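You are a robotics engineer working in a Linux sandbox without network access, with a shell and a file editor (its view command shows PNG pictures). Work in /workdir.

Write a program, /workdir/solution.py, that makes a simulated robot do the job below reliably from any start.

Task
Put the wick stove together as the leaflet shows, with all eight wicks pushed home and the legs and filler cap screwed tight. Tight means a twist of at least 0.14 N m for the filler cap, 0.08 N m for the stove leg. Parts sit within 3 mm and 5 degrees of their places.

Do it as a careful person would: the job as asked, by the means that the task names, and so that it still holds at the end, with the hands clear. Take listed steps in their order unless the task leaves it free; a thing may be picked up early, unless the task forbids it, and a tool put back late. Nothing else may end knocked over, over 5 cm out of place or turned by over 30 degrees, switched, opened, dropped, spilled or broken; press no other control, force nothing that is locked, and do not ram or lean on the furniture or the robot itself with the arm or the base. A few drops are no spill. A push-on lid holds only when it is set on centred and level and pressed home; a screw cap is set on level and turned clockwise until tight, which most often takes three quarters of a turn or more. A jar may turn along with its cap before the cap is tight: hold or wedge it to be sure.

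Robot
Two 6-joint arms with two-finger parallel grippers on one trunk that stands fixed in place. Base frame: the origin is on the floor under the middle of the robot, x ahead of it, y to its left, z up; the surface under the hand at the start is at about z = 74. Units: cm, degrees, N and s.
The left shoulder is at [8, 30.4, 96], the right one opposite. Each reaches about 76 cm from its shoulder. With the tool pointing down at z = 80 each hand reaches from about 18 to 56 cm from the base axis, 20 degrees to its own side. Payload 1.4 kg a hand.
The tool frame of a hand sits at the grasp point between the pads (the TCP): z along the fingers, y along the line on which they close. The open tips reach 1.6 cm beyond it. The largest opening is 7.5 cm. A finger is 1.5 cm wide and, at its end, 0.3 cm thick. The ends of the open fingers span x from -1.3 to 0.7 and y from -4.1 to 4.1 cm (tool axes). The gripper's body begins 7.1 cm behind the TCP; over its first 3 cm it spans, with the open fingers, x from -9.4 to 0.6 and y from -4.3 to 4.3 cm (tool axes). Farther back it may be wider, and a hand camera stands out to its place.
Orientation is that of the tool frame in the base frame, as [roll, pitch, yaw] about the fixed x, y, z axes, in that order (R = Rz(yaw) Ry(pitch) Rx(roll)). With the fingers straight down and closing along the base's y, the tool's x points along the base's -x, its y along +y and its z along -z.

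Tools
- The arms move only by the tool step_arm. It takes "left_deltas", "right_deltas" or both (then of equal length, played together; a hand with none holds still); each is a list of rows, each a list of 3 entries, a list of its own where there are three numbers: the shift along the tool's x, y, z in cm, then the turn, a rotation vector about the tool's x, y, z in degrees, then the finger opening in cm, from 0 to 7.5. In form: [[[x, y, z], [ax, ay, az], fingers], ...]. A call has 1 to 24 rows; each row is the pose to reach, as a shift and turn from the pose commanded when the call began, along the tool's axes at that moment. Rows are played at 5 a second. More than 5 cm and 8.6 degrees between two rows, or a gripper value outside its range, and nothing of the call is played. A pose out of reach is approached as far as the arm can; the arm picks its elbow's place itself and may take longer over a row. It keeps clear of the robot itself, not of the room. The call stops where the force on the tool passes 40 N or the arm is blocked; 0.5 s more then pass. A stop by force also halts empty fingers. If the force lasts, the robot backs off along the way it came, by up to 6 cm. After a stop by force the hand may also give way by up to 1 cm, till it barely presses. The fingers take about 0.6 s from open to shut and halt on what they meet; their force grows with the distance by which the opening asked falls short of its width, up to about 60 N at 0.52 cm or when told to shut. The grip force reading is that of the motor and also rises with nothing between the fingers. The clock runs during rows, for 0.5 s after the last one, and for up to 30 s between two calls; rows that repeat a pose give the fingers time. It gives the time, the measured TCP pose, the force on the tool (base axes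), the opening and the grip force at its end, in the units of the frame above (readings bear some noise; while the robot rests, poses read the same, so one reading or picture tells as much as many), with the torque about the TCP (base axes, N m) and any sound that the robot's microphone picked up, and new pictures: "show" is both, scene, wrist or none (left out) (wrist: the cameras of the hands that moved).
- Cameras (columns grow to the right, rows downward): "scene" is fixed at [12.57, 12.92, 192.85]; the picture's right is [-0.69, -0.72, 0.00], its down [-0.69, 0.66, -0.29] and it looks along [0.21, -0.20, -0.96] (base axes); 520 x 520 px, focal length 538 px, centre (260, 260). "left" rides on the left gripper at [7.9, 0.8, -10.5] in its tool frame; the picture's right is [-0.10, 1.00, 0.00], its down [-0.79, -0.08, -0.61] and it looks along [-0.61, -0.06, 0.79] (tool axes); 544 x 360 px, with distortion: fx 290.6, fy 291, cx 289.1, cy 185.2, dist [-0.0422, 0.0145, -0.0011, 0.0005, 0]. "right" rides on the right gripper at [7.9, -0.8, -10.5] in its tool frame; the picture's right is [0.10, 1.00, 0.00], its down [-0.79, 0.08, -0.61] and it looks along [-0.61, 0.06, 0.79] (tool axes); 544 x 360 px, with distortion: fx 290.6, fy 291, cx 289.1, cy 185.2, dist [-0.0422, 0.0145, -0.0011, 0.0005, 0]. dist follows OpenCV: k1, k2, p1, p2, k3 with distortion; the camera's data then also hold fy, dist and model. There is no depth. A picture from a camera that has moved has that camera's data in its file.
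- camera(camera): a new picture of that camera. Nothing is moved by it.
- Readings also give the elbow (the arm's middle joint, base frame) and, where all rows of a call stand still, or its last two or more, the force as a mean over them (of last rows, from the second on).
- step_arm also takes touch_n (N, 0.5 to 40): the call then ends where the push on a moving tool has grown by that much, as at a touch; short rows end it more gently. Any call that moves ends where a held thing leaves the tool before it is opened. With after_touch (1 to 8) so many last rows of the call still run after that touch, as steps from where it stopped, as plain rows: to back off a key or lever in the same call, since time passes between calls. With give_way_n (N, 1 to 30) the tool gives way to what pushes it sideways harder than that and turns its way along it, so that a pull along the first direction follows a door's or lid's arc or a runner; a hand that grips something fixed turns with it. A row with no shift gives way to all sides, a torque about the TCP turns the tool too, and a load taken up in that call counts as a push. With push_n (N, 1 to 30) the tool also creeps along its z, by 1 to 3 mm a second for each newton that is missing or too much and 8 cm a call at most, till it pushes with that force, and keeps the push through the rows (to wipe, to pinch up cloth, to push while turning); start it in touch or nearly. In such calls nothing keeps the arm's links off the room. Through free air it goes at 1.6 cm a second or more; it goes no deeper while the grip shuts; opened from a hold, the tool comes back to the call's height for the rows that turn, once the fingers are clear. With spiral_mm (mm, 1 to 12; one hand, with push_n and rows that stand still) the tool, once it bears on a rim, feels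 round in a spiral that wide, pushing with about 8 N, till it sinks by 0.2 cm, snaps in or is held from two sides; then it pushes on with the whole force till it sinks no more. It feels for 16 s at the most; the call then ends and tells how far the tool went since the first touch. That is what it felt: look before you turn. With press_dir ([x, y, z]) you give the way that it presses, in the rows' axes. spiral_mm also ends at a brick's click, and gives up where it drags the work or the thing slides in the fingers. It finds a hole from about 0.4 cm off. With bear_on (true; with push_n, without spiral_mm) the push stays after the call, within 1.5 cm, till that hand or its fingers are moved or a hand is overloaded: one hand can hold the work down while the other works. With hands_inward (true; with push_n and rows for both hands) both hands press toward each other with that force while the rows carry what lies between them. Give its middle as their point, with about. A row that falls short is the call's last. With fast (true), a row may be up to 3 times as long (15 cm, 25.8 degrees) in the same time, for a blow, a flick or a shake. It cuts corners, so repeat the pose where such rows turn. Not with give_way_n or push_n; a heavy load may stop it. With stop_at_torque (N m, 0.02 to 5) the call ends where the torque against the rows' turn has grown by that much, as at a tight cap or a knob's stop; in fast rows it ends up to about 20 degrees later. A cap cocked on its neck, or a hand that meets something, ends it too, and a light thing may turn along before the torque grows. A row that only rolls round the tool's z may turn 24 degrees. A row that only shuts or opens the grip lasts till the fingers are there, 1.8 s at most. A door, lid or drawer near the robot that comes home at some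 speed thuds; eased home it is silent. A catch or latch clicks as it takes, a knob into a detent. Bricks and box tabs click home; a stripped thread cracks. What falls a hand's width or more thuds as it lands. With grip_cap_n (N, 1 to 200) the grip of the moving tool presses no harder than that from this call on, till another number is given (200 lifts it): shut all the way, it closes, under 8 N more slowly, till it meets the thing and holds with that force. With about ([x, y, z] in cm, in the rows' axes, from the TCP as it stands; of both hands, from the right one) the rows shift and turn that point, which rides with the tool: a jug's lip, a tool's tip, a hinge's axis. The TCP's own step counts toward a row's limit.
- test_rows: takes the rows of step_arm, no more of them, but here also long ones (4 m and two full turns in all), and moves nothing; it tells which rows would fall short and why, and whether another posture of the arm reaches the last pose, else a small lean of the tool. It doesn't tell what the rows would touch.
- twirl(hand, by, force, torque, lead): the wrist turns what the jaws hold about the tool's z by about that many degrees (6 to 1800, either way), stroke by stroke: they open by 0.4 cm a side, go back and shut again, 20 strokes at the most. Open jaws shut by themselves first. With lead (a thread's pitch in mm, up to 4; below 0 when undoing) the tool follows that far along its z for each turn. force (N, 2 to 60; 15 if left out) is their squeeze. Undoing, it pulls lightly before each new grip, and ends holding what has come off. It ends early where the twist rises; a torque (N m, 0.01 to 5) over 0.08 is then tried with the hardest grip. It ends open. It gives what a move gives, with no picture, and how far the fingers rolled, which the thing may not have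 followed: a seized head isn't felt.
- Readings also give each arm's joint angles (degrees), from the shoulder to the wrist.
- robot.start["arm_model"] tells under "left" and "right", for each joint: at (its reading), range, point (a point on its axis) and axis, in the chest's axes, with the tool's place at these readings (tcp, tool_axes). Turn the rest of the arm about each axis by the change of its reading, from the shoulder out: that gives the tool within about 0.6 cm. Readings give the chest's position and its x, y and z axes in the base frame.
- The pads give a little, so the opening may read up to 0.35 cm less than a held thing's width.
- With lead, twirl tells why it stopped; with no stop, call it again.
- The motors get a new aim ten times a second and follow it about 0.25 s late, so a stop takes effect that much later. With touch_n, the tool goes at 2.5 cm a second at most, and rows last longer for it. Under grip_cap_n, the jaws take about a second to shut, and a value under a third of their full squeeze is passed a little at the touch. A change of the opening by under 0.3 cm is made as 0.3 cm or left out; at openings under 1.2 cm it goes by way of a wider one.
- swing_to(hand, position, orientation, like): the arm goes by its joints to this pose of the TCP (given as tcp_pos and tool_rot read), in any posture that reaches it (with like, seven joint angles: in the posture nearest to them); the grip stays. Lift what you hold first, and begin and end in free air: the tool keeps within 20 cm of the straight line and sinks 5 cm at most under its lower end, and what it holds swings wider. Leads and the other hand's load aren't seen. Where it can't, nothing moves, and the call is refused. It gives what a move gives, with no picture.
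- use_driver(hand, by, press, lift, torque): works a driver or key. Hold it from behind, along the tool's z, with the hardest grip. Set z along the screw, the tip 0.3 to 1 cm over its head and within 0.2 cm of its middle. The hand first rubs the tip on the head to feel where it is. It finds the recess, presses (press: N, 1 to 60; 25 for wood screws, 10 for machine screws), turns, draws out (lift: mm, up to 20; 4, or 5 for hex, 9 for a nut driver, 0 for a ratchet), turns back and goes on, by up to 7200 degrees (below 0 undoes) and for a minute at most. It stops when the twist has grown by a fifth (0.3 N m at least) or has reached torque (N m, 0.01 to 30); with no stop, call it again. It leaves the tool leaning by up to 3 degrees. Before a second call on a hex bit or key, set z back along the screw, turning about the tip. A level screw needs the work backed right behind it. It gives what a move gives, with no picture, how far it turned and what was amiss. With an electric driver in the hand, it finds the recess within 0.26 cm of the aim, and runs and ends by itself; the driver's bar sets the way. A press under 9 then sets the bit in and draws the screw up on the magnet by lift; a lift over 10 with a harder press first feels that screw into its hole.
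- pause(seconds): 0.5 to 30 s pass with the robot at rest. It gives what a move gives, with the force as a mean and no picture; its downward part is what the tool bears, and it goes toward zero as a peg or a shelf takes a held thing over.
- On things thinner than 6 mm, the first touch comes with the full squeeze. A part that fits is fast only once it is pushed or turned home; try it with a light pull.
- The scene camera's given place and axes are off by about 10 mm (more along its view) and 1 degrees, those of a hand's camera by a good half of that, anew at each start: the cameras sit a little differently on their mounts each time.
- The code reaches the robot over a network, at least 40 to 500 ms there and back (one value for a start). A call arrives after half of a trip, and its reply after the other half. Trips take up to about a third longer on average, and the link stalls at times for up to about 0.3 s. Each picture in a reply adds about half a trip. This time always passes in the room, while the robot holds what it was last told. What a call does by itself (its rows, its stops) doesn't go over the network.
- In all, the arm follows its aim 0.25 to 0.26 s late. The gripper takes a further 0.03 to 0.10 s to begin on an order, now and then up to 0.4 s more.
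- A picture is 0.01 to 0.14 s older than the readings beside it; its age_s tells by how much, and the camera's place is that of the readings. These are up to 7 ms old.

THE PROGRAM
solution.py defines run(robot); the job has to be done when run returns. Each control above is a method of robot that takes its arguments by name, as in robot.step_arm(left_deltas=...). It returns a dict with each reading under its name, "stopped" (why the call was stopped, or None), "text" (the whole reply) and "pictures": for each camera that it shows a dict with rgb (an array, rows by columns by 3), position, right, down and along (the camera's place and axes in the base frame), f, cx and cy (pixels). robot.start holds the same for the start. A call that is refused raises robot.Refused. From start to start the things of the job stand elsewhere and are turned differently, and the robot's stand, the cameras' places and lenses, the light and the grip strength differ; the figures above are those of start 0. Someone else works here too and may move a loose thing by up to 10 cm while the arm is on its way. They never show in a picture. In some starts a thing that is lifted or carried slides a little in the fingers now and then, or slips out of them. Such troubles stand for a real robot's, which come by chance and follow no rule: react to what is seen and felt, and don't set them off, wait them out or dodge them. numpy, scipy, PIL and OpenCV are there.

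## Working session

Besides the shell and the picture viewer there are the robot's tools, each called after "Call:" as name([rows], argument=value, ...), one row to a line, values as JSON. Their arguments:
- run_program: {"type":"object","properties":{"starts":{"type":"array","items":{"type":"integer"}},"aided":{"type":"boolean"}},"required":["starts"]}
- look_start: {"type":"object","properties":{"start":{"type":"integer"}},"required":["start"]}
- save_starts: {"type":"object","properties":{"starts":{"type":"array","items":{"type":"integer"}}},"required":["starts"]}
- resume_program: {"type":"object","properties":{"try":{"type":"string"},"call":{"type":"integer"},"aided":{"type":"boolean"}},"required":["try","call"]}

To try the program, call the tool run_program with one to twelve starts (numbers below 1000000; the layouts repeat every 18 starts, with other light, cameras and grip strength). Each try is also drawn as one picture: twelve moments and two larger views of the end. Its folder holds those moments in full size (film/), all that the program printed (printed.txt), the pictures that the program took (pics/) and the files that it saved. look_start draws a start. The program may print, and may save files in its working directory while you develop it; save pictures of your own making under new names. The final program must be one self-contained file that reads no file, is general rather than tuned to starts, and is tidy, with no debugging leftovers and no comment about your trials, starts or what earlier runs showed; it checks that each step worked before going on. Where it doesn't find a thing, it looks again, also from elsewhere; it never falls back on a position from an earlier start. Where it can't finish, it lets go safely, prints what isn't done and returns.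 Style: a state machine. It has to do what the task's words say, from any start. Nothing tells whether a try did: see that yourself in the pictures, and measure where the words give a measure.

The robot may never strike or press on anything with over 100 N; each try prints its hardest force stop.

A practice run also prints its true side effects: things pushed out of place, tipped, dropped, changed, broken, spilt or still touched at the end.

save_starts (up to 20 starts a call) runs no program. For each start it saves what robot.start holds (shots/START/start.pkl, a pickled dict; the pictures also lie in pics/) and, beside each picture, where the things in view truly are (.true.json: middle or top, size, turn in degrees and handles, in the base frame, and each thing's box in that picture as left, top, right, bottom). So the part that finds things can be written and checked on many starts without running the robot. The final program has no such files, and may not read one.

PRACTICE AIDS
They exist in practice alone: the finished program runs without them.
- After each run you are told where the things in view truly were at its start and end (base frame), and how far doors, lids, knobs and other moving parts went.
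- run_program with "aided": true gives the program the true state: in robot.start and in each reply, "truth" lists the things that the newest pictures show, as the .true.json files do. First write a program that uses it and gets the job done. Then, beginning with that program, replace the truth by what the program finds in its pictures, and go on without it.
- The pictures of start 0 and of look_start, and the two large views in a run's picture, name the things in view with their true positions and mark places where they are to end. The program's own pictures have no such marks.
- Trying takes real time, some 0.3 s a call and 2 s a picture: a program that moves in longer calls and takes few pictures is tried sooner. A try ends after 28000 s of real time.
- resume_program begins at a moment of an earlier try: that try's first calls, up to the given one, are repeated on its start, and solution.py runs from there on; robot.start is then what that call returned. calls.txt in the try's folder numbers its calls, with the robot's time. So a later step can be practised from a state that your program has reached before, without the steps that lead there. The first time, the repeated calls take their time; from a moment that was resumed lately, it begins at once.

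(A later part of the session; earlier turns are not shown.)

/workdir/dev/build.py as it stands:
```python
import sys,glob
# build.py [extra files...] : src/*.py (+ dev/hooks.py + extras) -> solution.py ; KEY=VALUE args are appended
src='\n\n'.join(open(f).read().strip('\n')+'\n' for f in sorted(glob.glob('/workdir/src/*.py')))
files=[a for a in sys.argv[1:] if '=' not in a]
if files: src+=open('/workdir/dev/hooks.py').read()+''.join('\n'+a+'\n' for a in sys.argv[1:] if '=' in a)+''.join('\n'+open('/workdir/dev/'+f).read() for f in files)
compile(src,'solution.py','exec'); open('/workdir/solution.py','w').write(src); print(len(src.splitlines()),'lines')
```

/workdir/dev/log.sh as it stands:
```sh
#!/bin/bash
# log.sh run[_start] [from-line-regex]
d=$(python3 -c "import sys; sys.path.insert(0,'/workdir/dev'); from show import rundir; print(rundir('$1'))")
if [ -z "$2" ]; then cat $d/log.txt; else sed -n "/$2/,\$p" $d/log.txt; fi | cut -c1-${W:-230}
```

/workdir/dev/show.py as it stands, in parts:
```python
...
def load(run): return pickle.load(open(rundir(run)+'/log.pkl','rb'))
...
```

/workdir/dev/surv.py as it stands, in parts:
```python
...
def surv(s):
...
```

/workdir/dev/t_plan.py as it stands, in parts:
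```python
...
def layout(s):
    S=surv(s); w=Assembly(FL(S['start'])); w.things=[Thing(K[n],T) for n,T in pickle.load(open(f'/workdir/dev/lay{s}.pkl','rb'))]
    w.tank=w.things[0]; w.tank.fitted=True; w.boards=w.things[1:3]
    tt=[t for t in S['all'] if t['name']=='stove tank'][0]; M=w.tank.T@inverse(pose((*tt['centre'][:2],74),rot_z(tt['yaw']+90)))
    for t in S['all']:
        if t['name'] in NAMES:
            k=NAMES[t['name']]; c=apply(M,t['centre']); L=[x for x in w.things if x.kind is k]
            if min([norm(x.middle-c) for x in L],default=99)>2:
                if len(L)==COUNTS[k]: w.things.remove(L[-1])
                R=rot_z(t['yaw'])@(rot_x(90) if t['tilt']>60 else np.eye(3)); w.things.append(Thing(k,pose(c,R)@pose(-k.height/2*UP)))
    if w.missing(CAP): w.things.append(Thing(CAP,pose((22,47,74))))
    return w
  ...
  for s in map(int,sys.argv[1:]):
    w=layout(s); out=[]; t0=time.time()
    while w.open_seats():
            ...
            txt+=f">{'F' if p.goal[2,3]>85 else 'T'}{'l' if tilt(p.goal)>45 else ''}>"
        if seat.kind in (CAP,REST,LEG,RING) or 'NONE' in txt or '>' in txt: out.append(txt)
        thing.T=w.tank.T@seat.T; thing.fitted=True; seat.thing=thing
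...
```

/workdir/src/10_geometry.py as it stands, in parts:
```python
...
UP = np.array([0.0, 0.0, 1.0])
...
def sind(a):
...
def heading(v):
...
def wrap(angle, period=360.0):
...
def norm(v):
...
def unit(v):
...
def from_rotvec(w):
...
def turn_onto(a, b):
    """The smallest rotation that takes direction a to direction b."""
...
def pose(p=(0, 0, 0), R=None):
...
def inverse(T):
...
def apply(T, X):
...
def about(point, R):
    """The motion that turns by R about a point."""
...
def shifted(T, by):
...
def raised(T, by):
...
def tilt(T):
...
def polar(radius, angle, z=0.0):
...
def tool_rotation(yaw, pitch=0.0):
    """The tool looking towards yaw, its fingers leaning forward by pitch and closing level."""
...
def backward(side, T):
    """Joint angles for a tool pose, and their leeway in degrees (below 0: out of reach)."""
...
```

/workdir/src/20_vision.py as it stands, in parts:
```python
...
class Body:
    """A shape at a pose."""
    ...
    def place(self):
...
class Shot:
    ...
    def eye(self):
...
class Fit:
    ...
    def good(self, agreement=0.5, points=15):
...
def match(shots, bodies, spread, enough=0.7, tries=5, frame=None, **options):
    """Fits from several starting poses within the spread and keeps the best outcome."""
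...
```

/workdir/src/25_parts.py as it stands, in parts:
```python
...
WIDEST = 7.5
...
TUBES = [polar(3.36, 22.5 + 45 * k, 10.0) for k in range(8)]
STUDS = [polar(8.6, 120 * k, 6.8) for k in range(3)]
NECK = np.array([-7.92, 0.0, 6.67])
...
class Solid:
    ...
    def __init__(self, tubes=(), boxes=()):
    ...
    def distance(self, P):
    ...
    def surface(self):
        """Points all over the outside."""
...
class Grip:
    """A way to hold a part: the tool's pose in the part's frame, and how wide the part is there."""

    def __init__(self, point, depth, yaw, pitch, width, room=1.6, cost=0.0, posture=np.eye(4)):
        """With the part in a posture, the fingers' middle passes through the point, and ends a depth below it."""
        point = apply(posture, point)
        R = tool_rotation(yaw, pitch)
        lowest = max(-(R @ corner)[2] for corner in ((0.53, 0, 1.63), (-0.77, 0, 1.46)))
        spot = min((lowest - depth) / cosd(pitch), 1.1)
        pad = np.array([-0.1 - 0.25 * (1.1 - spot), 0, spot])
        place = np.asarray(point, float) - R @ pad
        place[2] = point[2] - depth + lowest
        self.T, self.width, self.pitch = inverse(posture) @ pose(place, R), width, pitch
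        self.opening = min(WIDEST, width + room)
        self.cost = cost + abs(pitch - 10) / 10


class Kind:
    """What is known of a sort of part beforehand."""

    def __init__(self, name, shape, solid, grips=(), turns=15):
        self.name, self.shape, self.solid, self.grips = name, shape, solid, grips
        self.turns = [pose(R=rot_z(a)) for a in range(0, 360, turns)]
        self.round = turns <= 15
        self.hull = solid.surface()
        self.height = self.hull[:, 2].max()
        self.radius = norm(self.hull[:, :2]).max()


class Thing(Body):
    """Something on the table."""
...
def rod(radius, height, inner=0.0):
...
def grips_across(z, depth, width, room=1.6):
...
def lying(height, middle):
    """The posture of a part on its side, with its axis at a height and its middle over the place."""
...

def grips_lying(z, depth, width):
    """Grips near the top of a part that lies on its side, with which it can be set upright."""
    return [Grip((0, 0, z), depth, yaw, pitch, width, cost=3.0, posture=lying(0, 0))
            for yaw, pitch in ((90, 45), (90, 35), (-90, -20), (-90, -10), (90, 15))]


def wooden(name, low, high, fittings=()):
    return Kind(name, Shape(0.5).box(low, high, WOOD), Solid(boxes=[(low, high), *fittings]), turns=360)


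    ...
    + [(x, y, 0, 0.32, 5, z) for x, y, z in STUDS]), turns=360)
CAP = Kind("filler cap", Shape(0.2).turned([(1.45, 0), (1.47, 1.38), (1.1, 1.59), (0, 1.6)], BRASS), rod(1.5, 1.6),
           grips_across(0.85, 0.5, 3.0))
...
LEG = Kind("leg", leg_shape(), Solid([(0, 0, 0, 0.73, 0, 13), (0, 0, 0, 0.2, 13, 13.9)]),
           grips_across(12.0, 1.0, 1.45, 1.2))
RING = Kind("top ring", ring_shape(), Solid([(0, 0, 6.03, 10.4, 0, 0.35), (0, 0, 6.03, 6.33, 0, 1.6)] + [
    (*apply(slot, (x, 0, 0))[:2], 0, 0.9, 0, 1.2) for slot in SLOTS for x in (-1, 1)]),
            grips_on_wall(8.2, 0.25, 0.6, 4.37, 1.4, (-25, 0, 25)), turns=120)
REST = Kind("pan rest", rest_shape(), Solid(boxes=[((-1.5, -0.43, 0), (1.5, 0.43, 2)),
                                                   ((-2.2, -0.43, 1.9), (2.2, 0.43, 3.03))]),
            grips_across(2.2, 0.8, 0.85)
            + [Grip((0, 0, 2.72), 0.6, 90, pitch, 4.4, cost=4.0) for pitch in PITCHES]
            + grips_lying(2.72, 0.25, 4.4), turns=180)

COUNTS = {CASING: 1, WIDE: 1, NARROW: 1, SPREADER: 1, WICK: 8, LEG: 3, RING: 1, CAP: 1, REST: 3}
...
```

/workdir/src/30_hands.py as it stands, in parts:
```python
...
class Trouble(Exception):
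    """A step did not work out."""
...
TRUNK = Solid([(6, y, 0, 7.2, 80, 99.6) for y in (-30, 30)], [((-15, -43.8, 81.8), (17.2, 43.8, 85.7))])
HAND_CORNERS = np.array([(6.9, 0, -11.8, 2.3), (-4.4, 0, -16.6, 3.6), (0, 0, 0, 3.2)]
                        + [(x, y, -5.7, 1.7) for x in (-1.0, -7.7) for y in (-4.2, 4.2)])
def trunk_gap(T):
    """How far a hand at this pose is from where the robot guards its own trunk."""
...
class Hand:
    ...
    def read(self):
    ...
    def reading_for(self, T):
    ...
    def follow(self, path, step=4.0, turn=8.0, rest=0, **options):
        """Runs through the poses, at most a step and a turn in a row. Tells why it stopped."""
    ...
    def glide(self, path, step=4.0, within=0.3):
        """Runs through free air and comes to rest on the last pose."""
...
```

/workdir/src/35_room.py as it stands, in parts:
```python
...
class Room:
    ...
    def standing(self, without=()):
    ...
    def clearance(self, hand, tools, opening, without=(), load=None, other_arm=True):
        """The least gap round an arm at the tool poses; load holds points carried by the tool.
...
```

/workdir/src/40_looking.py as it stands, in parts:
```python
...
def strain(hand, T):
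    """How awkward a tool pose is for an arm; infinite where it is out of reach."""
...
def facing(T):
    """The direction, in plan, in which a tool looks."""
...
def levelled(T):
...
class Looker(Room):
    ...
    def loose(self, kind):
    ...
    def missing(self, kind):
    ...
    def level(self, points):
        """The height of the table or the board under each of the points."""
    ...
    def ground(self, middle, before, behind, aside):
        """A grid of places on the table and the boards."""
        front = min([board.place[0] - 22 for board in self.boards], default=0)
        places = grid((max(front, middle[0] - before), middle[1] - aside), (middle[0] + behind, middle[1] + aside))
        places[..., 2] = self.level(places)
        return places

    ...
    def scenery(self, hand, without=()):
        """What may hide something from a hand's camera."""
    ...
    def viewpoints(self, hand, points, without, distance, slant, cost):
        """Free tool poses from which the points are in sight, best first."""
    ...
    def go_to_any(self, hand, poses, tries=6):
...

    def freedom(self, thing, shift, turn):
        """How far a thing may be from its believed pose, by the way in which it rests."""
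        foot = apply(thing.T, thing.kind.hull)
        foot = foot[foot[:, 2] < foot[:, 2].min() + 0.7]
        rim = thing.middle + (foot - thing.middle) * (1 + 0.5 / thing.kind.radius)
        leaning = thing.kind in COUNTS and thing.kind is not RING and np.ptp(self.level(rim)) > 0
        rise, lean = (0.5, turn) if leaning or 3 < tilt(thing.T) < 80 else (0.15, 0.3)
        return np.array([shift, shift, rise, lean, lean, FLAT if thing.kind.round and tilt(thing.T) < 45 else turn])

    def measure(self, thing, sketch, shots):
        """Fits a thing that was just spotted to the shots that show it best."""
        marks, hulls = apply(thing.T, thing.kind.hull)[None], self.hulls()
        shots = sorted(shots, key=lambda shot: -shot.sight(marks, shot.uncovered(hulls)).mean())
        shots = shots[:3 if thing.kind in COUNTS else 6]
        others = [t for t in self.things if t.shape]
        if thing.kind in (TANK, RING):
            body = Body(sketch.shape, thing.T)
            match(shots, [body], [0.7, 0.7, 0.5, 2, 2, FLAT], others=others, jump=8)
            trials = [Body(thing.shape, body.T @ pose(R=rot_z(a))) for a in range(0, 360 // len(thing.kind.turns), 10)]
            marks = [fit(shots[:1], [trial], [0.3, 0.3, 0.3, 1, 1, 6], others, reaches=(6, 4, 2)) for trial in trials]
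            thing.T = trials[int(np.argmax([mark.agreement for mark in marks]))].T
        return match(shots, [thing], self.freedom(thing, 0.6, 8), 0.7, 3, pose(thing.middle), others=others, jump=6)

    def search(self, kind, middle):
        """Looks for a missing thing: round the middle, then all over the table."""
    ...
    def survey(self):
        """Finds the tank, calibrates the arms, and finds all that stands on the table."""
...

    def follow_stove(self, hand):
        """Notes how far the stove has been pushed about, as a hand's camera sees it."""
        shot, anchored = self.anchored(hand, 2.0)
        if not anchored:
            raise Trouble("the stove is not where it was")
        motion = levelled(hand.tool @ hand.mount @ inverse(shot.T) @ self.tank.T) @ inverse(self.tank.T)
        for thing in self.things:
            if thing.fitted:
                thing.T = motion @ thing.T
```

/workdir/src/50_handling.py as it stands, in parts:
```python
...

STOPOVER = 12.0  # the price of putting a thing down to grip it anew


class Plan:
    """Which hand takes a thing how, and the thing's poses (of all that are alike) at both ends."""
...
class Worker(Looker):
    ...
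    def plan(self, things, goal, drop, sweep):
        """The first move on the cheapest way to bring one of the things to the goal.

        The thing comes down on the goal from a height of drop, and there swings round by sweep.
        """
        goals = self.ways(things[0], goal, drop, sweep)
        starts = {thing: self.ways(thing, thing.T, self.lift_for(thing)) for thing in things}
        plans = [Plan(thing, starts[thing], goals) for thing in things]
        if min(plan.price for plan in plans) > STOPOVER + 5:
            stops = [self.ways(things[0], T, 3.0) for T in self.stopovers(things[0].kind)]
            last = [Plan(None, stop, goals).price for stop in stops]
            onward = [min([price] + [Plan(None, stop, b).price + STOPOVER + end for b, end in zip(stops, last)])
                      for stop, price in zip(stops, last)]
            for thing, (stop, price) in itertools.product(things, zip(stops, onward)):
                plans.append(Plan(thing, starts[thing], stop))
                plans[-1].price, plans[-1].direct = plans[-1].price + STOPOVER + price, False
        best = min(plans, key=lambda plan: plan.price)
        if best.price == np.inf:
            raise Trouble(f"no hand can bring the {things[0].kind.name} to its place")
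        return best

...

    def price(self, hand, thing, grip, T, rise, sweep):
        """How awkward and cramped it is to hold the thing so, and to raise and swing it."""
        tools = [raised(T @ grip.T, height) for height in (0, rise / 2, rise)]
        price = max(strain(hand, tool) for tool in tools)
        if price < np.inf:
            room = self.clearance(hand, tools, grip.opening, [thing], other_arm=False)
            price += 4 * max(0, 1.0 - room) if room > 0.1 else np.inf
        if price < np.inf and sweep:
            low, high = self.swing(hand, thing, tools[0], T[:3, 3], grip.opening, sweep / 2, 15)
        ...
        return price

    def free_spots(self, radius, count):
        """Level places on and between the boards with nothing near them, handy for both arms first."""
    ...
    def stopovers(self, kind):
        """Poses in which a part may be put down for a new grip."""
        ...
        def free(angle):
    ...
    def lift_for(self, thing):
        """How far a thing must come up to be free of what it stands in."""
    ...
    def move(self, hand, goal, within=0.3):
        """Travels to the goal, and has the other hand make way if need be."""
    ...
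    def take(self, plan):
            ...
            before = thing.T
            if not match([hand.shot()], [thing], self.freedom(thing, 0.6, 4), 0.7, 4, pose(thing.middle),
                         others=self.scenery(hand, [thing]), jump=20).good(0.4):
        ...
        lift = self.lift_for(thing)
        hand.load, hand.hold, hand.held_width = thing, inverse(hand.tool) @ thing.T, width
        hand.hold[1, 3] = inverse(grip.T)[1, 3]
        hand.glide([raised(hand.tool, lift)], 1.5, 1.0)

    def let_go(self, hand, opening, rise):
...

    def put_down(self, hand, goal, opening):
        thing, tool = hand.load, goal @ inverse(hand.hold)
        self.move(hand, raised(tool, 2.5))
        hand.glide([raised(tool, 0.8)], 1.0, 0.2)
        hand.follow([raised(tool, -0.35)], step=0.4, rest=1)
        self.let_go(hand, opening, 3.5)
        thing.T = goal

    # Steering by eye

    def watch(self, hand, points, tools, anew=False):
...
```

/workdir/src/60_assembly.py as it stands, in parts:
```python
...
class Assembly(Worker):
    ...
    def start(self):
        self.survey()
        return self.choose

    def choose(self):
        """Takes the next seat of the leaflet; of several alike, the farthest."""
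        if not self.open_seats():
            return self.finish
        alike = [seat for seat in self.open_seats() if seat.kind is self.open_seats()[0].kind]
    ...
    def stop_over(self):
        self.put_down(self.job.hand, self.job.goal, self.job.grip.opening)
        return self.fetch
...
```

```bash
cd /workdir && python3 - <<'E'
import pickle,re,collections,glob
for f in glob.glob('runs/*/lim.pkl'):
    out=pickle.load(open(f,'rb')); print(f,len(out))
    c=collections.Counter()
    for P,t in out:
        for m in re.split(r'[\n;]',t): c[re.sub(r'[-\d.]+','#',m).strip()[:230]]+=1
    for k,v in c.most_common(8): print(v,k)
    print(out[3][1][:900])
E
```

```text
runs/009_start0/lim.pkl 260
175 short by # cm and # degrees
135 no clear posture reaches the last pose from here)
85 every row is in reach
39 no clear posture reaches the last pose from here
39 it does with the tool turned by [#, #, #] degrees about the base axes)
36 left hand would fall short: row #, #, #, #, # (row #: the arm would meet the robot's body
35 left hand would fall short: row #, #, #, # (row #: the arm would meet the robot's body
28 left hand would fall short: row #, #, # (row #: the arm would meet the robot's body
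left hand would fall short: row 11, 12, 13 (row 11: the arm would meet the robot's body; short by 1.5 cm and 0.0 degrees; no clear posture reaches the last pose from here)
```

```bash
cd /workdir && cat > /tmp/t9.py <<'E'
exec(open('/workdir/dev/lib.py').read())
import re
out=pickle.load(open('runs/009_start0/lim.pkl','rb')); G=[]
for P,t in out:
    m=re.search(r"\(row (\d+): the arm would meet the robot's body; short by ([\d.]+) cm and ([\d.]+)",t)
    if m and int(m[1])>2 and float(m[3])<.5 and float(m[2])<2:
        T=shifted(P[int(m[1])-1],(float(m[2]),0,0)); d=TRUNK.distance(apply(T,HAND_CORNERS[:,:3]))-HAND_CORNERS[:,3]
        G.append((d.min(),d.argmin(),*T[:3,3],facing(T),180-tilt(T)))
G=np.array(G); print(len(G))
for k in range(7):
    g=G[G[:,1]==k]; print(k,HAND_CORNERS[k],len(g),np.sort(g[:,0])[::max(1,len(g)//12)])
print(G[G[:,4]<78].round(1)[:30])
E
python3 /tmp/t9.py
```

```text
145
0 [  6.9   0.  -11.8   2.3] 64 [-2.2  -0.82 -0.44 -0.36 -0.19 -0.15 -0.    0.08  0.25  0.34  0.44  0.54  0.74]
1 [ -4.4   0.  -16.6   3.6] 2 [-0.27  0.2 ]
2 [0.  0.  0.  3.2] 17 [-1.7  -1.68 -1.2  -0.5  -0.26 -0.19  0.03  0.06  0.2   0.29  0.3   0.34  0.38  0.45  0.52  0.58  1.2 ]
3 [-1.  -4.2 -5.7  1.7] 20 [-0.66 -0.61 -0.51 -0.42 -0.35 -0.22 -0.22 -0.16 -0.16 -0.11 -0.1  -0.1  -0.09 -0.08 -0.08 -0.02  0.03  0.19  0.33  0.52]
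4 [-1.   4.2 -5.7  1.7] 19 [-0.43 -0.2  -0.19 -0.17 -0.14 -0.14  0.03  0.09  0.11  0.15  0.17  0.18  0.19  0.19  0.22  0.24  0.46  0.46  0.93]
5 [-7.7 -4.2 -5.7  1.7] 19 [-0.48 -0.3  -0.29 -0.28 -0.24 -0.21 -0.17 -0.12 -0.1  -0.09 -0.05 -0.02  0.04  0.04  0.05  0.06  0.1   0.14  1.33]
6 [-7.7  4.2 -5.7  1.7] 4 [-0.34 -0.19 -0.1   0.14]
[[   0.2    4.    23.4   34.6   76.3   83.2   50.2]
 [  -0.3    0.    28.6   15.    77.9  -19.    18.6]
 [  -0.1    5.    23.4    3.9   75.5  -99.7   37. ]
 [   0.2    0.    24.4   33.    75.1   66.2   28.2]
 [  -0.4    0.    28.9    5.8   75.6  -34.4   30.5]
 [  -0.1    4.    21.7   46.7   77.8  112.8   34.5]
 [   0.2    0.    21.8   57.1   76.8   77.1   46.7]
 [  -0.8    0.    25.2   24.8   75.8  -56.3   39.1]
 [  -0.2    0.    22.4   22.2   77.5   -6.    10.8]
 [  -0.4    3.    23.6   46.6   77.4  -27.1   53. ]
 [   0.1    0.    21.5   23.3   77.1   -1.3    6.7]
 [  -0.8    0.    25.    31.2   75.6  -44.6   10.5]
 [  -0.1    3.    14.9   45.2   77.8   53.     0.7]
 [  -0.1    0.    29.9   13.9   76.2  -23.1   26.2]
 [  -0.2    5.    22.4    7.9   75.4 -118.8   53.7]
 [   0.7    0.    26.9   -3.4   75.    46.3   14.6]
 [   0.2    4.    22.5   30.4   77.7   58.6    6. ]
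 [  -0.1    0.    31.1   13.8   76.5  -17.2   33.6]
 [   0.2    4.    21.3   16.8   77.8   39.2    4.5]
 [  -0.4    0.    26.8   -9.    77.2  -40.1   17.8]
 [   0.3    0.    25.3   50.4   76.4   63.5   34.6]
 [   0.3    0.    24.4   39.6   76.2   65.2   23.6]
 [  -0.9    0.    25.8    2.9   76.2  -50.6   25.5]
 [  -0.3    5.    22.9    5.4   77.9  -90.8   13.5]
 [  -0.2    0.    27.3    4.    75.2   14.5    6.8]
 [   0.1    4.    21.5   49.4   76.3  103.7   46.5]
 [   0.1    4.    19.2   49.2   76.6  139.    15.9]
 [   0.3    0.    24.4   14.6   77.2   64.3   20.1]
 [  -0.1    0.    31.1   38.2   77.2  -13.7   31.4]
 [   0.1    6.    26.9   35.7   75.9  125.9    0.9]]
```

```bash
cd /workdir && python3 - <<'E'
p='/workdir/src/25_parts.py'; s=open(p).read()
s=s.replace('''    def __init__(self, point, depth, yaw, pitch, width, room=1.6, cost=0.0, posture=np.eye(4)):
        """With the part in a posture, the fingers' middle passes through the point, and ends a depth below it."""
''','''    def __init__(self, point, depth, yaw, pitch, width, room=1.6, cost=0.0, posture=np.eye(4), skew=0.0):
        """With the part in a posture, the fingers' middle passes through the point, and ends a depth below it.

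        With a skew they come in that far turned, and the part turns into line as they close.
        """
''')
s=s.replace('''        R = tool_rotation(yaw, pitch)
        lowest =''','''        R = tool_rotation(yaw + skew, pitch)
        lowest =''')
s=s.replace('''        self.opening = min(WIDEST, width + room)
        self.cost = cost + abs(pitch - 10) / 10
''','''        self.opening, self.skew = min(WIDEST, width + room + 2 * abs(sind(skew))), skew
        self.cost = cost + abs(pitch - 10) / 10 + (skew / 12) ** 2
''')
s=s.replace('''    def __init__(self, name, shape, solid, grips=(), turns=15):
        self.name, self.shape, self.solid, self.grips = name, shape, solid, grips
''','''    def __init__(self, name, shape, solid, grips=(), turns=15, rough_grips=()):
        """The part is alike after each of the turns. Rough grips only serve to get it out of a corner."""
        self.name, self.shape, self.solid, self.grips, self.rough_grips = name, shape, solid, grips, rough_grips
''')
a=s.index('def grips_lying('); b=s.index('def wooden(')
s=s[:a]+'''def grips_lying(z, depth, width, room=1.6):
    """Grips near the top of a part that lies on its side, with which it can be set upright."""
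    return [Grip((0, 0, z), depth, yaw, pitch, width, room, 3.0, lying(0, 0))
            for yaw, pitch in ((90, 45), (90, 35), (90, 15), (-90, -20), (-90, -10))]


def rough_rest_grips():
    pitches = range(-30, 60, 5)
    faces = [Grip((x, 0, 2.7), 0.4, 0, pitch, 0.85, 1.1, abs(x), skew=skew)
             for x in (-1.2, 0, 1.2) for skew in range(-40, 41, 10) for pitch in pitches]
    ends = [Grip((0, 0, 2.72), 0.4, 90, pitch, 4.4, 1.1, 2.0, skew=skew) for skew in (-12, 0, 12) for pitch in pitches]
    flat = [Grip((0, 0, z), 0.25, yaw, pitch, width, 1.0, 0.0, lying(0, 0)) for pitch in pitches
            for z, yaw, width in ((1.5, 0, 3.03), (2.72, 90, 4.4), (2.72, -90, 4.4), (0.8, 90, 3.0), (0.8, -90, 3.0))]
    return faces + ends + flat


'''+s[b:]
s=s.replace('''grips_lying(2.72, 0.25, 4.4), turns=180)''','''grips_lying(2.72, 0.25, 4.4), 180, rough_rest_grips())''')
open(p,'w').write(s)

p='/workdir/src/50_handling.py'; s=open(p).read()
a=s.index('        goals = self.ways(things[0]'); b=s.index('    def price(')
s=s[:a]+'''        kind = things[0].kind
        holds = list(itertools.product(self.hands, kind.grips))
        goals = self.ways(things[0], goal, holds, drop, sweep)
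        starts = {thing: self.ways(thing, thing.T, holds, self.lift_for(thing)) for thing in things}
        if not any(starts.values()):
            rough = self.ways(things[0], things[0].T, itertools.product(self.hands, kind.rough_grips), 3.0)
            handiest = sorted(rough, key=lambda hold: rough[hold][0] + hold[1].cost)[:8]
            starts[things[0]], holds = rough, holds + handiest
        plans = [Plan(thing, starts[thing], goals) for thing in things]
        if min(plan.price for plan in plans) > STOPOVER + 5:
            stops = [self.ways(things[0], T, holds, 3.0) for T in self.stopovers(kind)]
            last = [Plan(None, stop, goals).price for stop in stops]
            onward = [min([price] + [Plan(None, stop, b).price + STOPOVER + end for b, end in zip(stops, last)])
                      for stop, price in zip(stops, last)]
            for thing, (stop, price) in itertools.product(things, zip(stops, onward)):
                plans.append(Plan(thing, starts[thing], stop))
                plans[-1].price, plans[-1].direct = plans[-1].price + STOPOVER + price, False
        best = min(plans, key=lambda plan: plan.price)
        if best.price == np.inf:
            raise Trouble(f"no hand can bring the {kind.name} to its place")
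        return best

    def ways(self, thing, T, holds, rise, sweep=0.0):
        """For each hand and grip that can hold the thing at a pose: a price, and the best of all poses alike."""
        ways, poses = {}, [T @ turn for turn in thing.kind.turns]
        for hand, grip in holds:
            best = np.inf
            for bound, k in sorted((strain(hand, P @ grip.T), k) for k, P in enumerate(poses)):
                price = self.price(hand, thing, grip, poses[k], rise, sweep) if bound < best else np.inf
                if price < best:
                    best, ways[hand, grip] = price, (price, poses[k])
        return ways

'''+s[b:]
s=s.replace('''        hand.load, hand.hold, hand.held_width = thing, inverse(hand.tool) @ thing.T, width
        hand.hold[1, 3] = inverse(grip.T)[1, 3]
''','''        if grip.width < 3:
            thing.T = about(tool[:3, 3], from_rotvec(grip.skew * thing.T[:3, 2])) @ thing.T
        hand.load, hand.hold, hand.held_width = thing, inverse(hand.tool) @ thing.T, width
        hand.hold[1, 3] = (inverse(tool) @ thing.T)[1, 3]
''')
s=s.replace('''    def put_down(self, hand, goal, opening):
        thing, tool = hand.load, goal @ inverse(hand.hold)
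        self.move(hand, raised(tool, 2.5))
        hand.glide([raised(tool, 0.8)], 1.0, 0.2)
        hand.follow([raised(tool, -0.35)], step=0.4, rest=1)
        self.let_go(hand, opening, 3.5)
        thing.T = goal
''','''    def put_down(self, plan):
        """Sets the held thing down on a level surface."""
        hand, thing, tool = plan.hand, plan.thing, plan.goal @ plan.grip.T
        self.move(hand, raised(tool, 2.5))
        match([hand.shot()], [thing], [0.3, 0.05, 0.3, 1, 4, 4], 0.7, 3, hand.tool, others=self.scenery(hand, [thing]),
              jump=8)
        hand.hold = inverse(hand.tool) @ thing.T
        down = (tool @ hand.hold)[:3, :3] @ plan.goal[2, :3]
        goal = pose(plan.goal[:3, 3], turn_onto(unit(down), UP) @ (tool @ hand.hold)[:3, :3])
        hand.glide([raised(goal @ inverse(hand.hold), 0.8)], 1.0, 0.2)
        hand.follow([raised(goal @ inverse(hand.hold), -0.35)], step=0.4, rest=1)
        self.let_go(hand, plan.grip.opening, 3.5)
        thing.T = goal
''')
s=s.replace('''    # Steering by eye
''','''    def draw_tank_near(self):
        """Pulls a far tank in by its neck, as far as the way is free."""
        tank, rim = self.tank, np.array([polar(10, a, 0.8) for a in range(90, 271, 10)])

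        def run(angle):
            steps = np.arange(0.0, tank.place[0] - HANDY_TANK, 0.5)
            gaps = [self.distance(tank.place + rim + polar(d, angle), self.standing([tank])).min() for d in steps]
            return 0.5 * len(list(itertools.takewhile(lambda room: room > min(0.7, gaps[0] - 0.1), gaps)))

        angle = max((180, 172, 188, 164, 196), key=run)
        if run(angle) < 3:
            return
        neck, way = Thing(TANK_NECK, tank.T @ pose(NECK - UP)), polar(run(angle), angle)
        holds = list(itertools.product(self.hands, TANK_NECK.grips))
        self.things.remove(tank)
        plan = Plan(neck, *(self.ways(neck, T, holds, 3.0) for T in (neck.T, shifted(neck.T, way))))
        self.things.append(tank)
        if plan.price < np.inf:
            hand, tool = plan.hand, plan.start @ plan.grip.T
            hand.asked = plan.grip.opening
            self.move(hand, raised(tool, 3.0))
            self.follow_stove(hand)
            tool = shifted(tool, apply(tank.T, NECK - UP) - neck.place)
            hand.glide([raised(tool, 2.0), tool], 1.0, 0.15)
            hand.grip(0)
            before = hand.tool
            hand.follow([shifted(tool, way)], 0.8, rest=2)
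            tank.T = shifted(tank.T, (hand.tool - before)[:3, 3] * (1, 1, 0))
            self.let_go(hand, plan.grip.opening, 5.0)
            self.find_stove(hand)

    # Steering by eye
''')
s=s.replace('''STOPOVER = 12.0  # the price of putting a thing down to grip it anew
''','''STOPOVER = 12.0  # the price of putting a thing down to grip it anew
HANDY_TANK = 47.0  # how far ahead the tank may stand for all its seats to be in easy reach
''')
open(p,'w').write(s)
p='/workdir/src/25_parts.py'; s=open(p).read()
s=s.replace('''CAP = Kind(''','''TANK_NECK = Kind("neck", None, rod(1.05, 1.0), grips_across(0.6, 0.4, 2.1))
CAP = Kind(''')
open(p,'w').write(s)
p='/workdir/src/60_assembly.py'; s=open(p).read()
s=s.replace('''        self.survey()
        return self.choose
''','''        self.survey()
        return self.arrange

    def arrange(self):
        self.draw_tank_near()
        return self.choose
''')
s=s.replace("self.put_down(self.job.hand, self.job.goal, self.job.grip.opening)","self.put_down(self.job)")
open(p,'w').write(s)
p='/workdir/src/40_looking.py'; s=open(p).read()
s=s.replace('''    def freedom(self, thing, shift, turn):''','''    def freedom(self, thing, shift, rise, turn):''')
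s=s.replace('''else (0.15, 0.3)''','''else (rise, 0.3)''')
s=s.replace("self.freedom(thing, 0.6, 8)","self.freedom(thing, 0.6, 0.02, 8)")
a=s.index("    def follow_stove(")
s=s[:a]+'''    def move_stove(self, T):
        motion = levelled(T) @ inverse(self.tank.T)
        for thing in self.things:
            if thing.fitted:
                thing.T = motion @ thing.T

    def follow_stove(self, hand):
        """Notes how far the stove has been pushed about, as a hand's camera sees it."""
        shot, anchored = self.anchored(hand, 2.0)
        if not anchored:
            return self.find_stove(hand)
        self.move_stove(hand.tool @ hand.mount @ inverse(shot.T) @ self.tank.T)

    def find_stove(self, hand):
        """Looks for the stove when it may have been moved or turned far."""
        stove = [t for t in self.things if t.fitted]
        hand.asked, points = WIDEST, apply(self.tank.T, TUBES + STUDS)
        for distance, slant in ((30, 45), (40, 35)):
            self.go_to_any(hand, self.viewpoints(hand, points, stove, distance, slant, lambda T: 0.0))
            shot, bodies = hand.shot(), [Body(t.shape, t.T) for t in stove]
            for spread in ([2, 2, 0.2, 0.3, 0.3, 10], [8, 8, 0.2, 0.3, 0.3, 30]):
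                outcome = match([shot], bodies, spread, 0.66, 25, pose(self.tank.middle),
                                others=self.scenery(hand, stove), jump=40, reaches=(8, 5, 3.5, 2.5, 2, 2))
                if outcome.good(0.62, 100):
                    return self.move_stove(outcome.motion @ self.tank.T)
                bodies = [Body(t.shape, t.T) for t in stove]
        raise Trouble("the stove is not where it was")
'''
open(p,'w').write(s)
p='/workdir/src/50_handling.py'; s=open(p).read()
s=s.replace("self.freedom(thing, 0.6, 4)","self.freedom(thing, 0.6, 0.15, 4)")
open(p,'w').write(s)
p='/workdir/dev/t_plan.py'; s=open(p).read()
s=s.replace("    if w.missing(CAP)","""    for t in w.loose(REST):
        if abs(wrap(tilt(t.T),90))<4:
            k=2 if tilt(t.T)<45 else 1; t.T=about(t.middle,turn_onto(t.T[:3,k]*np.sign(t.T[2,k]),UP))@t.T; t.T=raised(t.T,w.level(t.middle)-apply(t.T,REST.hull)[:,2].min())
    if w.missing(CAP)""")
s=s.replace("{sw}\"+","{sw}{'*%d'%p.grip.skew if p.grip in seat.kind.rough_grips else ''}\"+")
s=s.replace("    w=layout(s); out=[]; t0=time.time()","    w=layout(s); out=[]; t0=time.time(); w.tank.T[0,3]=min(w.tank.T[0,3],47 if w.tank.T[0,3]>50 else 99)")
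s=s.replace("if seat.kind in (CAP,REST,LEG,RING) or","if seat.kind in (CAP,REST) or p.price>12 or")
open(p,'w').write(s)
E
(python3 dev/t_plan.py 0 2 4 5 8 > /tmp/st1.txt 2>&1 &) ; timeout 570 python3 dev/t_plan.py 10 12 13 17 > /tmp/st2.txt 2>&1; sleep 20; cat /tmp/st1.txt /tmp/st2.txt
```

```text
0 [43.  3.] cap:l20/105 res:r40 res:r0e(26)>T>l40 res:r5*10(22)>T>r20 43s
2 [38.  9.] cap:l20/105 res:r40 res:l20 res:r20*0(42)>Tl>l45e(14) 31s
4 [41. 13.] cap:l-10/40(22) res:l10e res:r40e res:r5*0(19)>T>l10 35s
5 [42. 19.] cap:l20/105 res:l30e res:r50e res:r20(21)>T>l10 30s
10 [40.  8.] cap:l-10/35(22) res:l20e res:NONE[17 15]t0 res:NONE[ 19 -32]t0 46s
12 [47.  1.] cap:l30/70 sle:NONE[44  2]t0 res:r20(20)>F>l-10e res:r30e res:r55e*-12(24)>F>l20 32s
13 [44. 14.] cap:l20/105 res:l20 res:r40e res:NONE[ 26 -11]t90 29s
17 [49. 15.] cap:l20/105 res:l20e res:l30 res:NONE[ 62 -30]t90 29s
```

```bash
cd /workdir && cat > /tmp/t8.py <<'E'
__name__='x'
exec(open('/workdir/dev/t_plan.py').read())
for s,xy in ((10,(17,15)),(10,(19,-32)),(13,(26,-11)),(17,(62,-30))):
    w=layout(s); th=min(w.loose(REST),key=lambda t:norm(t.place[:2]-xy))
    w.things=[t for t in w.things if t.kind not in COUNTS or t.kind is REST]
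    S=surv(s); print(s,th.middle,'long',round(heading(th.T[:3,0])),'up',th.T[:3,2],'truth',[(t['centre'],t['yaw']) for t in S['all'] if t['name'] in('pan rest','stove tank')],w.tank.place)
    W=w.ways(th,th.T,itertools.product(w.hands,REST.rough_grips),3); print('   ways',[(h.side[0],g.pitch,g.width,g.skew,round(W[h,g][0],1)) for h,g in W][:12])
    out=[]
    for h,g,t in itertools.product(w.hands,REST.rough_grips,REST.turns):
        T=th.T@t@g.T; lee=backward(h.side,h.reading_for(T))[1]
        if lee>3: out.append((round(min(trunk_gap(h.reading_for(T)),trunk_gap(raised(T,3)))-.75,2),round(w.clearance(h,[T,raised(T,3)],g.opening,[th],other_arm=False)-.1,2),h.side[0],round(facing(T)),g.pitch,g.width,g.skew))
    print('   ',sorted(out,key=lambda o:-min(o[:2]))[:5]); print('   spots',np.round(w.free_spots(2.3,5)).tolist())
E
python3 /tmp/t8.py 2>&1 | sed 's/np.float64//g'
```

```text
10 [17.27 15.18 75.52] long -1 up [-0. -0.  1.] truth [([39.8, 8.5, 79.0], -95.0), ([24.4, -1.3, 75.5], 5.0), ([20.3, -31.3, 75.5], 71.0)] [39.9   7.81 74.  ]
   ways []
    [((-1.71), (-1.24), 'r', 169, 40, 0.85, -10), ((-1.8), (-1.15), 'r', 169, 35, 0.85, -10), ((-1.83), (-1.18), 'r', 159, 35, 0.85, -20), ((-1.87), (-1.24), 'r', 139, 40, 0.85, -40), ((-1.87), (-1.22), 'r', 179, 30, 0.85, 0)]
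   spots [[33.0, -14.0, 75.0], [27.0, 16.0, 74.0], [42.0, -14.0, 75.0], [39.0, -21.0, 75.0], [28.0, 30.0, 75.0]]
10 [ 19.45 -31.51  75.52] long 71 up [0. 0. 1.] truth [([39.8, 8.5, 79.0], -95.0), ([24.4, -1.3, 75.5], 5.0), ([20.3, -31.3, 75.5], 71.0)] [39.9   7.81 74.  ]
   ways []
    [((-0.57), (-0.18), 'l', -129, 50, 0.85, -20), ((-0.63), (-0.51), 'l', -129, 55, 0.85, -20), ((-0.86), (-0.77), 'r', 31, -25, 0.85, -40), ((-0.88), (-0.51), 'l', -129, 55, 0.85, -20), ((-0.9), (-0.77), 'r', 41, -25, 0.85, -30)]
   spots [[33.0, -14.0, 75.0], [27.0, 16.0, 74.0], [42.0, -14.0, 75.0], [39.0, -21.0, 75.0], [28.0, 30.0, 75.0]]
13 [ 24.94 -11.81  74.43] long -61 up [-0.87 -0.48 -0.  ] truth [([45.0, 13.0, 79.0], -89.0), ([26.6, -21.4, 75.5], 89.0), ([26.0, -12.1, 74.4], -63.0)] [43.69 13.84 74.  ]
   ways []
    [((0.01), (-0.23), 'l', -151, 35, 4.4, 0.0), ((0.23), (-0.44), 'l', -151, 25, 3.0, 0.0), ((-0.46), (-0.44), 'l', -151, 20, 3.0, 0.0), ((-0.1), (-0.5), 'l', -61, 15, 3.03, 0.0), ((-0.15), (-0.5), 'r', -61, 15, 3.03, 0.0)]
   spots [[37.0, -6.0, 75.0], [46.0, -6.0, 75.0], [46.0, -15.0, 75.0], [32.0, 33.0, 75.0], [32.0, 42.0, 75.0]]
17 [ 62.92 -31.3   74.43] long 16 up [ 0.28 -0.96 -0.  ] truth [([50.0, 13.6, 79.0], -81.0), ([30.7, 6.6, 75.5], -143.0), ([63.3, -33.0, 74.4], -163.0)] [49.17 14.62 74.  ]
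   ways []
    [(8.25, (-0.44), 'r', 16, 40, 3.03, 0.0), (8.25, (-0.44), 'r', 16, 45, 3.03, 0.0), (8.25, (-0.45), 'r', 16, 50, 3.03, 0.0), (8.25, (-0.47), 'r', 16, 35, 3.03, 0.0), (8.25, (-0.49), 'r', 16, 25, 3.03, 0.0)]
   spots [[46.0, -7.0, 75.0], [55.0, -7.0, 75.0], [50.0, -14.0, 75.0], [37.0, 35.0, 75.0], [40.0, 43.0, 75.0]]
```

```bash
cd /workdir && sed -i 's/front = min(\[board.place\[0\] - 22 for board in self.boards\], default=0)/front = min([board.place[0] - 20.5 for board in self.boards], default=0)/' src/40_looking.py && python3 dev/build.py x4.py UNTIL=4
```

```text
2179 lines
```

Call:
run_program(starts=[0,6,11], aided=true)

```text
start 0: the program ran to its end; ended at 426 s after 224 calls; force stops 0; side effects: none; picture: runs/019_start0/film.png
truly, at the start (base frame, cm): stove tank middle [42.3, 2.2, 79.0], turned -92.0 degrees; cotton wick middle [25.5, -13.7, 80.2], turned -90.0 degrees; cotton wick middle [25.5, -17.2, 80.2], turned -90.0 degrees; cotton wick middle [25.5, -20.7, 80.2], turned -90.0 degrees; cotton wick middle [25.5, -24.2, 80.2], turned -90.0 degrees; cotton wick middle [25.5, -27.7, 80.2], turned -90.0 degrees; cotton wick middle [25.5, -31.2, 80.2], turned -90.0 degrees; cotton wick middle [25.5, -34.7, 80.2], turned -90.0 degrees; cotton wick middle [25.5, -38.2, 80.2], turned -90.0 degrees; narrow pierced sleeve middle [23.5, -0.7, 77.5], turned 111.0 degrees; flame spreader middle [34.5, -24.0, 76.3], turned -90.0 degrees; wide pierced sleeve middle [46.6, -20.2, 79.9], turned -171.0 degrees; burner casing middle [53.5, -41.6, 80.9], turned -56.0 degrees; top ring middle [43.0, 27.7, 77.0], turned -93.0 degrees; pan rest middle [21.0, -20.2, 75.5], turned -42.0 degrees; pan rest middle [21.3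, -38.6, 75.5], turned -71.0 degrees
truly, at the end (base frame, cm): stove tank middle [41.0, 3.8, 79.0], turned -95.0 degrees; cotton wick middle [42.3, 6.3, 84.4], turned 55.0 degrees; cotton wick middle [25.5, -27.7, 80.2], turned -90.0 degrees; cotton wick middle [25.5, -31.2, 80.2], turned -90.0 degrees; cotton wick middle [25.5, -34.7, 80.2], turned -90.0 degrees; cotton wick middle [25.5, -38.2, 80.2], turned -90.0 degrees; narrow pierced sleeve middle [23.5, -0.7, 77.5], turned 111.0 degrees; flame spreader middle [34.5, -24.0, 76.3], turned -90.0 degrees; wide pierced sleeve middle [46.6, -20.2, 79.9], turned -172.0 degrees; burner casing middle [53.5, -41.6, 80.9], turned -56.0 degrees; top ring middle [43.0, 27.7, 77.0], turned -93.0 degrees; pan rest middle [21.0, -20.2, 75.5], turned -42.0 degrees; pan rest middle [21.3, -38.6, 75.5], turned -71.0 degrees; pan rest middle [31.1, -45.3, 75.5], turned -103.0 degrees; filler cap middle [33.1, 4.4, 80.4], turned 140.0 degrees; stove leg middle [25.3, 37.5, 81.9], turned 92.0 degrees
the right hand finds no place to look from
the left arm was held up: None
the left arm was held up: None
the left arm was held up: None
the left arm was held up: None

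start 6: the program ran to its end; ended at 273 s after 126 calls; force stops 0; side effects: stove wick a is still touched; picture: runs/019_start6/film.png
truly, at the start (base frame, cm): stove tank middle [45.9, 8.7, 79.0], turned -82.0 degrees; cotton wick middle [35.5, -8.7, 80.2], turned -90.0 degrees; cotton wick middle [35.5, -12.2, 80.2], turned -90.0 degrees; cotton wick middle [35.5, -15.7, 80.2], turned -90.0 degrees; cotton wick middle [35.5, -19.2, 80.2], turned -90.0 degrees; cotton wick middle [35.5, -22.7, 80.2], turned -90.0 degrees; cotton wick middle [35.5, -26.2, 80.2], turned -90.0 degrees; cotton wick middle [35.5, -29.7, 80.2], turned -90.0 degrees; cotton wick middle [35.5, -33.2, 80.2], turned -90.0 degrees; narrow pierced sleeve middle [53.5, -7.5, 78.5], turned -177.0 degrees; flame spreader middle [44.5, -19.0, 76.3], turned -90.0 degrees; wide pierced sleeve middle [55.7, -18.1, 79.9], turned 9.0 degrees; burner casing middle [62.3, -35.2, 81.0], turned 36.0 degrees; top ring middle [53.0, 35.6, 77.0], turned -90.0 degrees; pan rest middle [49.3, -37.8, 75.5], turned 67.0 degrees; pan rest middle [31.7, -32.3, 75.5], turned -114.0 degrees
truly, at the end (base frame, cm): stove tank middle [45.8, 8.7, 79.0], turned -81.0 degrees; cotton wick middle [35.7, -8.8, 90.8], turned -90.0 degrees; cotton wick middle [35.5, -12.2, 80.2], turned -90.0 degrees; cotton wick middle [35.5, -15.7, 80.2], turned -90.0 degrees; cotton wick middle [35.5, -19.2, 80.2], turned -90.0 degrees; cotton wick middle [35.5, -22.7, 80.2], turned -90.0 degrees; cotton wick middle [35.5, -26.2, 80.2], turned -90.0 degrees; cotton wick middle [35.5, -29.7, 80.2], turned -90.0 degrees; cotton wick middle [35.5, -33.2, 80.2], turned -90.0 degrees; narrow pierced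 sleeve middle [53.5, -7.5, 78.5], turned -177.0 degrees; flame spreader middle [44.5, -19.0, 76.3], turned -90.0 degrees; wide pierced sleeve middle [55.7, -18.1, 79.9], turned 8.0 degrees; burner casing middle [62.3, -35.2, 81.0], turned 36.0 degrees; top ring middle [53.0, 35.6, 77.0], turned -90.0 degrees; pan rest middle [49.3, -37.8, 75.5], turned 67.0 degrees; pan rest middle [31.7, -32.3, 75.5], turned -114.0 degrees
the right hand finds no place to look from
the right hand finds no place to look from
the right hand finds no place to look from
the right hand finds no place to look from

start 11: the program ran to its end; ended at 438 s after 259 calls; force stops 1, the hardest at 40 N; side effects: stove wick b is still touched; picture: runs/019_start11/film.png
truly, at the start (base frame, cm): stove tank middle [53.5, 8.0, 79.0], turned -90.0 degrees; cotton wick middle [40.5, -8.7, 80.2], turned -90.0 degrees; cotton wick middle [40.5, -12.2, 80.2], turned -90.0 degrees; cotton wick middle [40.5, -15.7, 80.2], turned -90.0 degrees; cotton wick middle [40.5, -19.2, 80.2], turned -90.0 degrees; cotton wick middle [40.5, -22.7, 80.2], turned -90.0 degrees; cotton wick middle [40.5, -26.2, 80.2], turned -90.0 degrees; cotton wick middle [40.5, -29.7, 80.2], turned -90.0 degrees; cotton wick middle [40.5, -33.2, 80.2], turned -90.0 degrees; narrow pierced sleeve middle [53.6, -7.0, 78.5], turned -73.0 degrees; flame spreader middle [49.5, -19.0, 76.3], turned -90.0 degrees; wide pierced sleeve middle [73.8, -20.5, 79.5], turned 54.0 degrees; burner casing middle [61.5, -38.1, 80.9], turned -175.0 degrees; top ring middle [59.5, 35.5, 77.0], turned -90.0 degrees; pan rest middle [52.0, -38.9, 75.5], turned -73.0 degrees; pan rest middle [60.6, -25.1, 76.5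], turned 69.0 degrees
truly, at the end (base frame, cm): stove tank middle [49.1, 8.1, 79.0], turned -84.0 degrees; cotton wick middle [52.1, 9.7, 83.4], turned -69.0 degrees; cotton wick middle [44.4, 14.4, 96.6], turned -70.0 degrees; cotton wick middle [40.5, -15.7, 80.2], turned -90.0 degrees; cotton wick middle [40.5, -19.2, 80.2], turned -90.0 degrees; cotton wick middle [40.5, -33.2, 80.2], turned -90.0 degrees; narrow pierced sleeve middle [53.6, -7.0, 78.5], turned -73.0 degrees; flame spreader middle [49.5, -19.0, 76.3], turned -90.0 degrees; wide pierced sleeve middle [73.8, -20.5, 79.5], turned 54.0 degrees; burner casing middle [61.5, -38.1, 80.9], turned -175.0 degrees; top ring middle [59.5, 35.5, 77.0], turned -90.0 degrees; pan rest middle [52.0, -38.9, 75.5], turned -73.0 degrees; pan rest middle [60.6, -25.1, 76.5], turned 69.0 degrees; pan rest middle [34.8, -12.6, 75.5], turned -102.0 degrees; filler cap middle [41.3, 7.2, 80.4], turned 159.0 degrees; stove leg middle [42.0, 45.5, 81.9], turned 90.0 degrees
the wick does not go in
the wick is not seen in the fingers
the wick is not seen in the fingers
the wick is not seen in the fingers
```

```bash
cd /workdir && W=150 dev/log.sh 19_0 "-- fetch wick" | grep -v "stove\| tank \[" | sed 's/STOP stopped in row \([0-9]*\) ([a-z]* hand): \(.\{22\}\).*/STOP \1 \2 /' | head -64
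```

```text
-- fetch wick 
   PLAN wick [ 26.45 -13.3   75.  ] 1s left 20 0.8 2.0 
#174 t338 r 17x 36.3cm 110d > 21.20,-51.53,102.56 F -1,2,-2 Mz 0.0 o 7.46  
#175 t340 l 9x 18.7cm 7d > 25.03,-13.43,88.53 F -1,4,0 Mz -0.06 o 2.15  
#176 t343 l 6x 0.0cm 0d > 25.14,-13.34,88.56 F 3,-7,0 Mz 0.07 o 2.15  
   fit53 wick [177] a=1.00 n=55 d=0.09,-0.31,0.27 r=-0.1,0.3,0.0
#178 t345 l 3x 1.8cm 0d > 25.34,-13.65,86.90 F -0,0,1 Mz -0.01 o 2.15  
#179 t347 l 6x 0.0cm 0d > 25.32,-13.65,86.81 F -1,2,-2 Mz -0.01 o 2.15  
#180 t349 l 6x 0.3cm 1d > 25.48,-13.76,86.71 F -1,2,-1 Mz 0.02 o 2.15  
#181 t350 l 1x 0.0cm 0d > 25.49,-13.79,86.66 F 2,-5,1 Mz 0.02 o 0.72  
#182 t352 l 4x 4.3cm 0d > 25.38,-13.77,91.12 F 0,-0,-2 Mz -0.01 o 0.7  
-- carry wick 
!! TROUBLE the right hand finds no place to look from
-- recover wick (array([-14.62, -21.82,   4.2 ]), 0)
#183 t354 l 7x 6.2cm 0d > 25.33,-13.83,97.41 F -1,6,-2 Mz -0.01 o 0.7  
-- carry wick 
#184 t359 r 19x 35.1cm 129d > 36.26,-21.74,91.76 F 1,-1,1 Mz 0.0 o 7.46  
#186 t363 l 11x 26.5cm 21d > 43.24,5.75,97.08 F 4,-2,1 Mz 0.07 o 0.7  
-- insert wick 
   fit57 wick [187, 188] a=0.51 n=154 d=0.45,-0.37,-0.92 r=1.0,0.7,0.0
   OFF [0.67 0.55 1.71]
#189 t367 l 3x 1.2cm 1d > 42.52,6.37,96.30 F 4,-3,1 Mz 0.01 o 0.7  
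   fit60 wick [190, 191] a=0.49 n=151 d=0.01,-0.02,-0.11 r=0.2,0.4,-0.0
   OFF [ 0.13 -0.29  0.61]
#192 t371 l 6x 0.2cm 0d > 42.62,6.50,96.61 F 6,-5,2 Mz 0.06 o 0.7  
#193 t373 l 5x 2.3cm 0d touch_=16 > 42.50,6.52,94.94 F 2,-1,14 Mz 0.02 o 0.7  
#194 t374 l 2x 0.7cm 0d touch_=32 > 42.44,6.64,94.76 F -4,2,22 Mz 0.01 o 0.7  
#195 t376 l 4x 2.0cm 0d touch_=32 > 44.22,5.20,93.71 F -2,1,25 Mz -0.05 o 0.7  
#196 t378 l 4x 2.0cm 0d touch_=32 > 46.44,3.34,92.59 F 3,-3,18 Mz 0.01 o 0.67  
#197 t379 l 2x 1.0cm 0d touch_=32 > 46.99,2.84,91.94 F 6,-5,18 Mz 0.04 o 0.67  
#198 t380 l 2x 0.6cm 0d touch_=32 > 47.31,2.55,91.47 F 7,-7,17 Mz 0.09 o 0.67  
#199 t381 l 2x 0.6cm 0d touch_=32 > 47.54,2.36,91.09 F 5,-7,16 Mz 0.1 o 0.67  
#200 t382 l 2x 0.6cm 0d touch_=32 > 47.77,2.12,90.65 F 6,-6,17 Mz 0.09 o 0.67  
#201 t384 l 2x 0.6cm 0d touch_=32 > 48.06,1.92,90.17 F 7,-8,17 Mz 0.15 o 0.68  
#202 t385 l 2x 0.6cm 0d touch_=32 > 48.27,1.77,89.78 F 7,-9,16 Mz 0.16 o 0.68  
#203 t386 l 2x 0.6cm 0d touch_=32 > 48.45,1.56,89.28 F 8,-9,17 Mz 0.2 o 0.68  
#204 t388 l 6x 0.0cm 0d push_n=28 > 49.00,1.03,87.38 F 9,-11,15 Mz 0.21 o 0.68  
-- release wick (array([ 3.75, -2.31,  5.3 ]), 71)
#205 t389 l 1x 1.3cm 0d > 45.58,4.08,85.22 F 1,-1,4 Mz 0.05 o 0.68  
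#206 t391 l 1x 0.0cm 0d > 43.25,5.72,84.21 F -3,2,0 Mz 0.03 o 2.18  
#207 t392 l 2x 2.4cm 0d > 43.64,5.41,86.20 F -4,2,-1 Mz -0.02 o 2.18  
-- inspect wick 
   fit64 wick [209, 210] a=0.74 n=19 d=0.43,-0.59,-0.12 r=1.4,1.6,-0.0
INSPECT wick [ 0.73 -0.12  2.11]
   TRUE (array([-0.03, -0.28,  4.  ]), 90)
== checkpoint 210 2 done real 538s
-- fetch wick 
   PLAN wick [ 26.52 -16.8   75.  ] 1s left 20 0.8 2.2 
#211 t401 r 20x 35.1cm 129d > 21.14,-51.43,102.47 F 1,-0,-0 Mz 0.0 o 7.46  
#212 t404 l 12x 29.8cm 30d > 20.13,-12.65,87.44 F -3,6,-2 Mz -0.05 o 2.18  
!! TROUBLE the left arm was held up: None
-- recover wick (array([-2.03,  1.32,  4.  ]), 90)
#213 t406 l 3x 7.0cm 21d > 16.18,-9.29,88.25 F -2,6,-1 Mz 0.01 o 2.18  
#214 t407 l 1x 0.0cm 0d > 16.18,-9.30,88.25 F -2,5,0 Mz 0.0 o 2.18  
#215 t408 l 3x 4.0cm 0d > 16.20,-9.33,88.49 F -1,5,-0 Mz 0.01 o 2.18  
-- fetch wick 
   PLAN wick [ 26.52 -16.8   75.  ] 1s left 20 0.8 2.2 
#216 t410 l 10x 7.4cm 21d > 15.35,-8.44,88.07 F -4,10,-2 Mz 0.02 o 2.18  
!! TROUBLE the left arm was held up: None
-- recover wick (array([-2.03,  1.32,  4.  ]), 90)
#217 t412 l 5x 13.2cm 39d > 15.17,-8.30,88.19 F -2,4,0 Mz -0.02 o 2.18  
#218 t413 l 1x 0.0cm 0d > 15.17,-8.30,88.19 F -2,4,0 Mz 0.01 o 2.18  
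#219 t414 l 3x 4.0cm 0d > 15.00,-8.07,88.64 F 2,-4,-0 Mz -0.05 o 2.18  
-- fetch wick 
```

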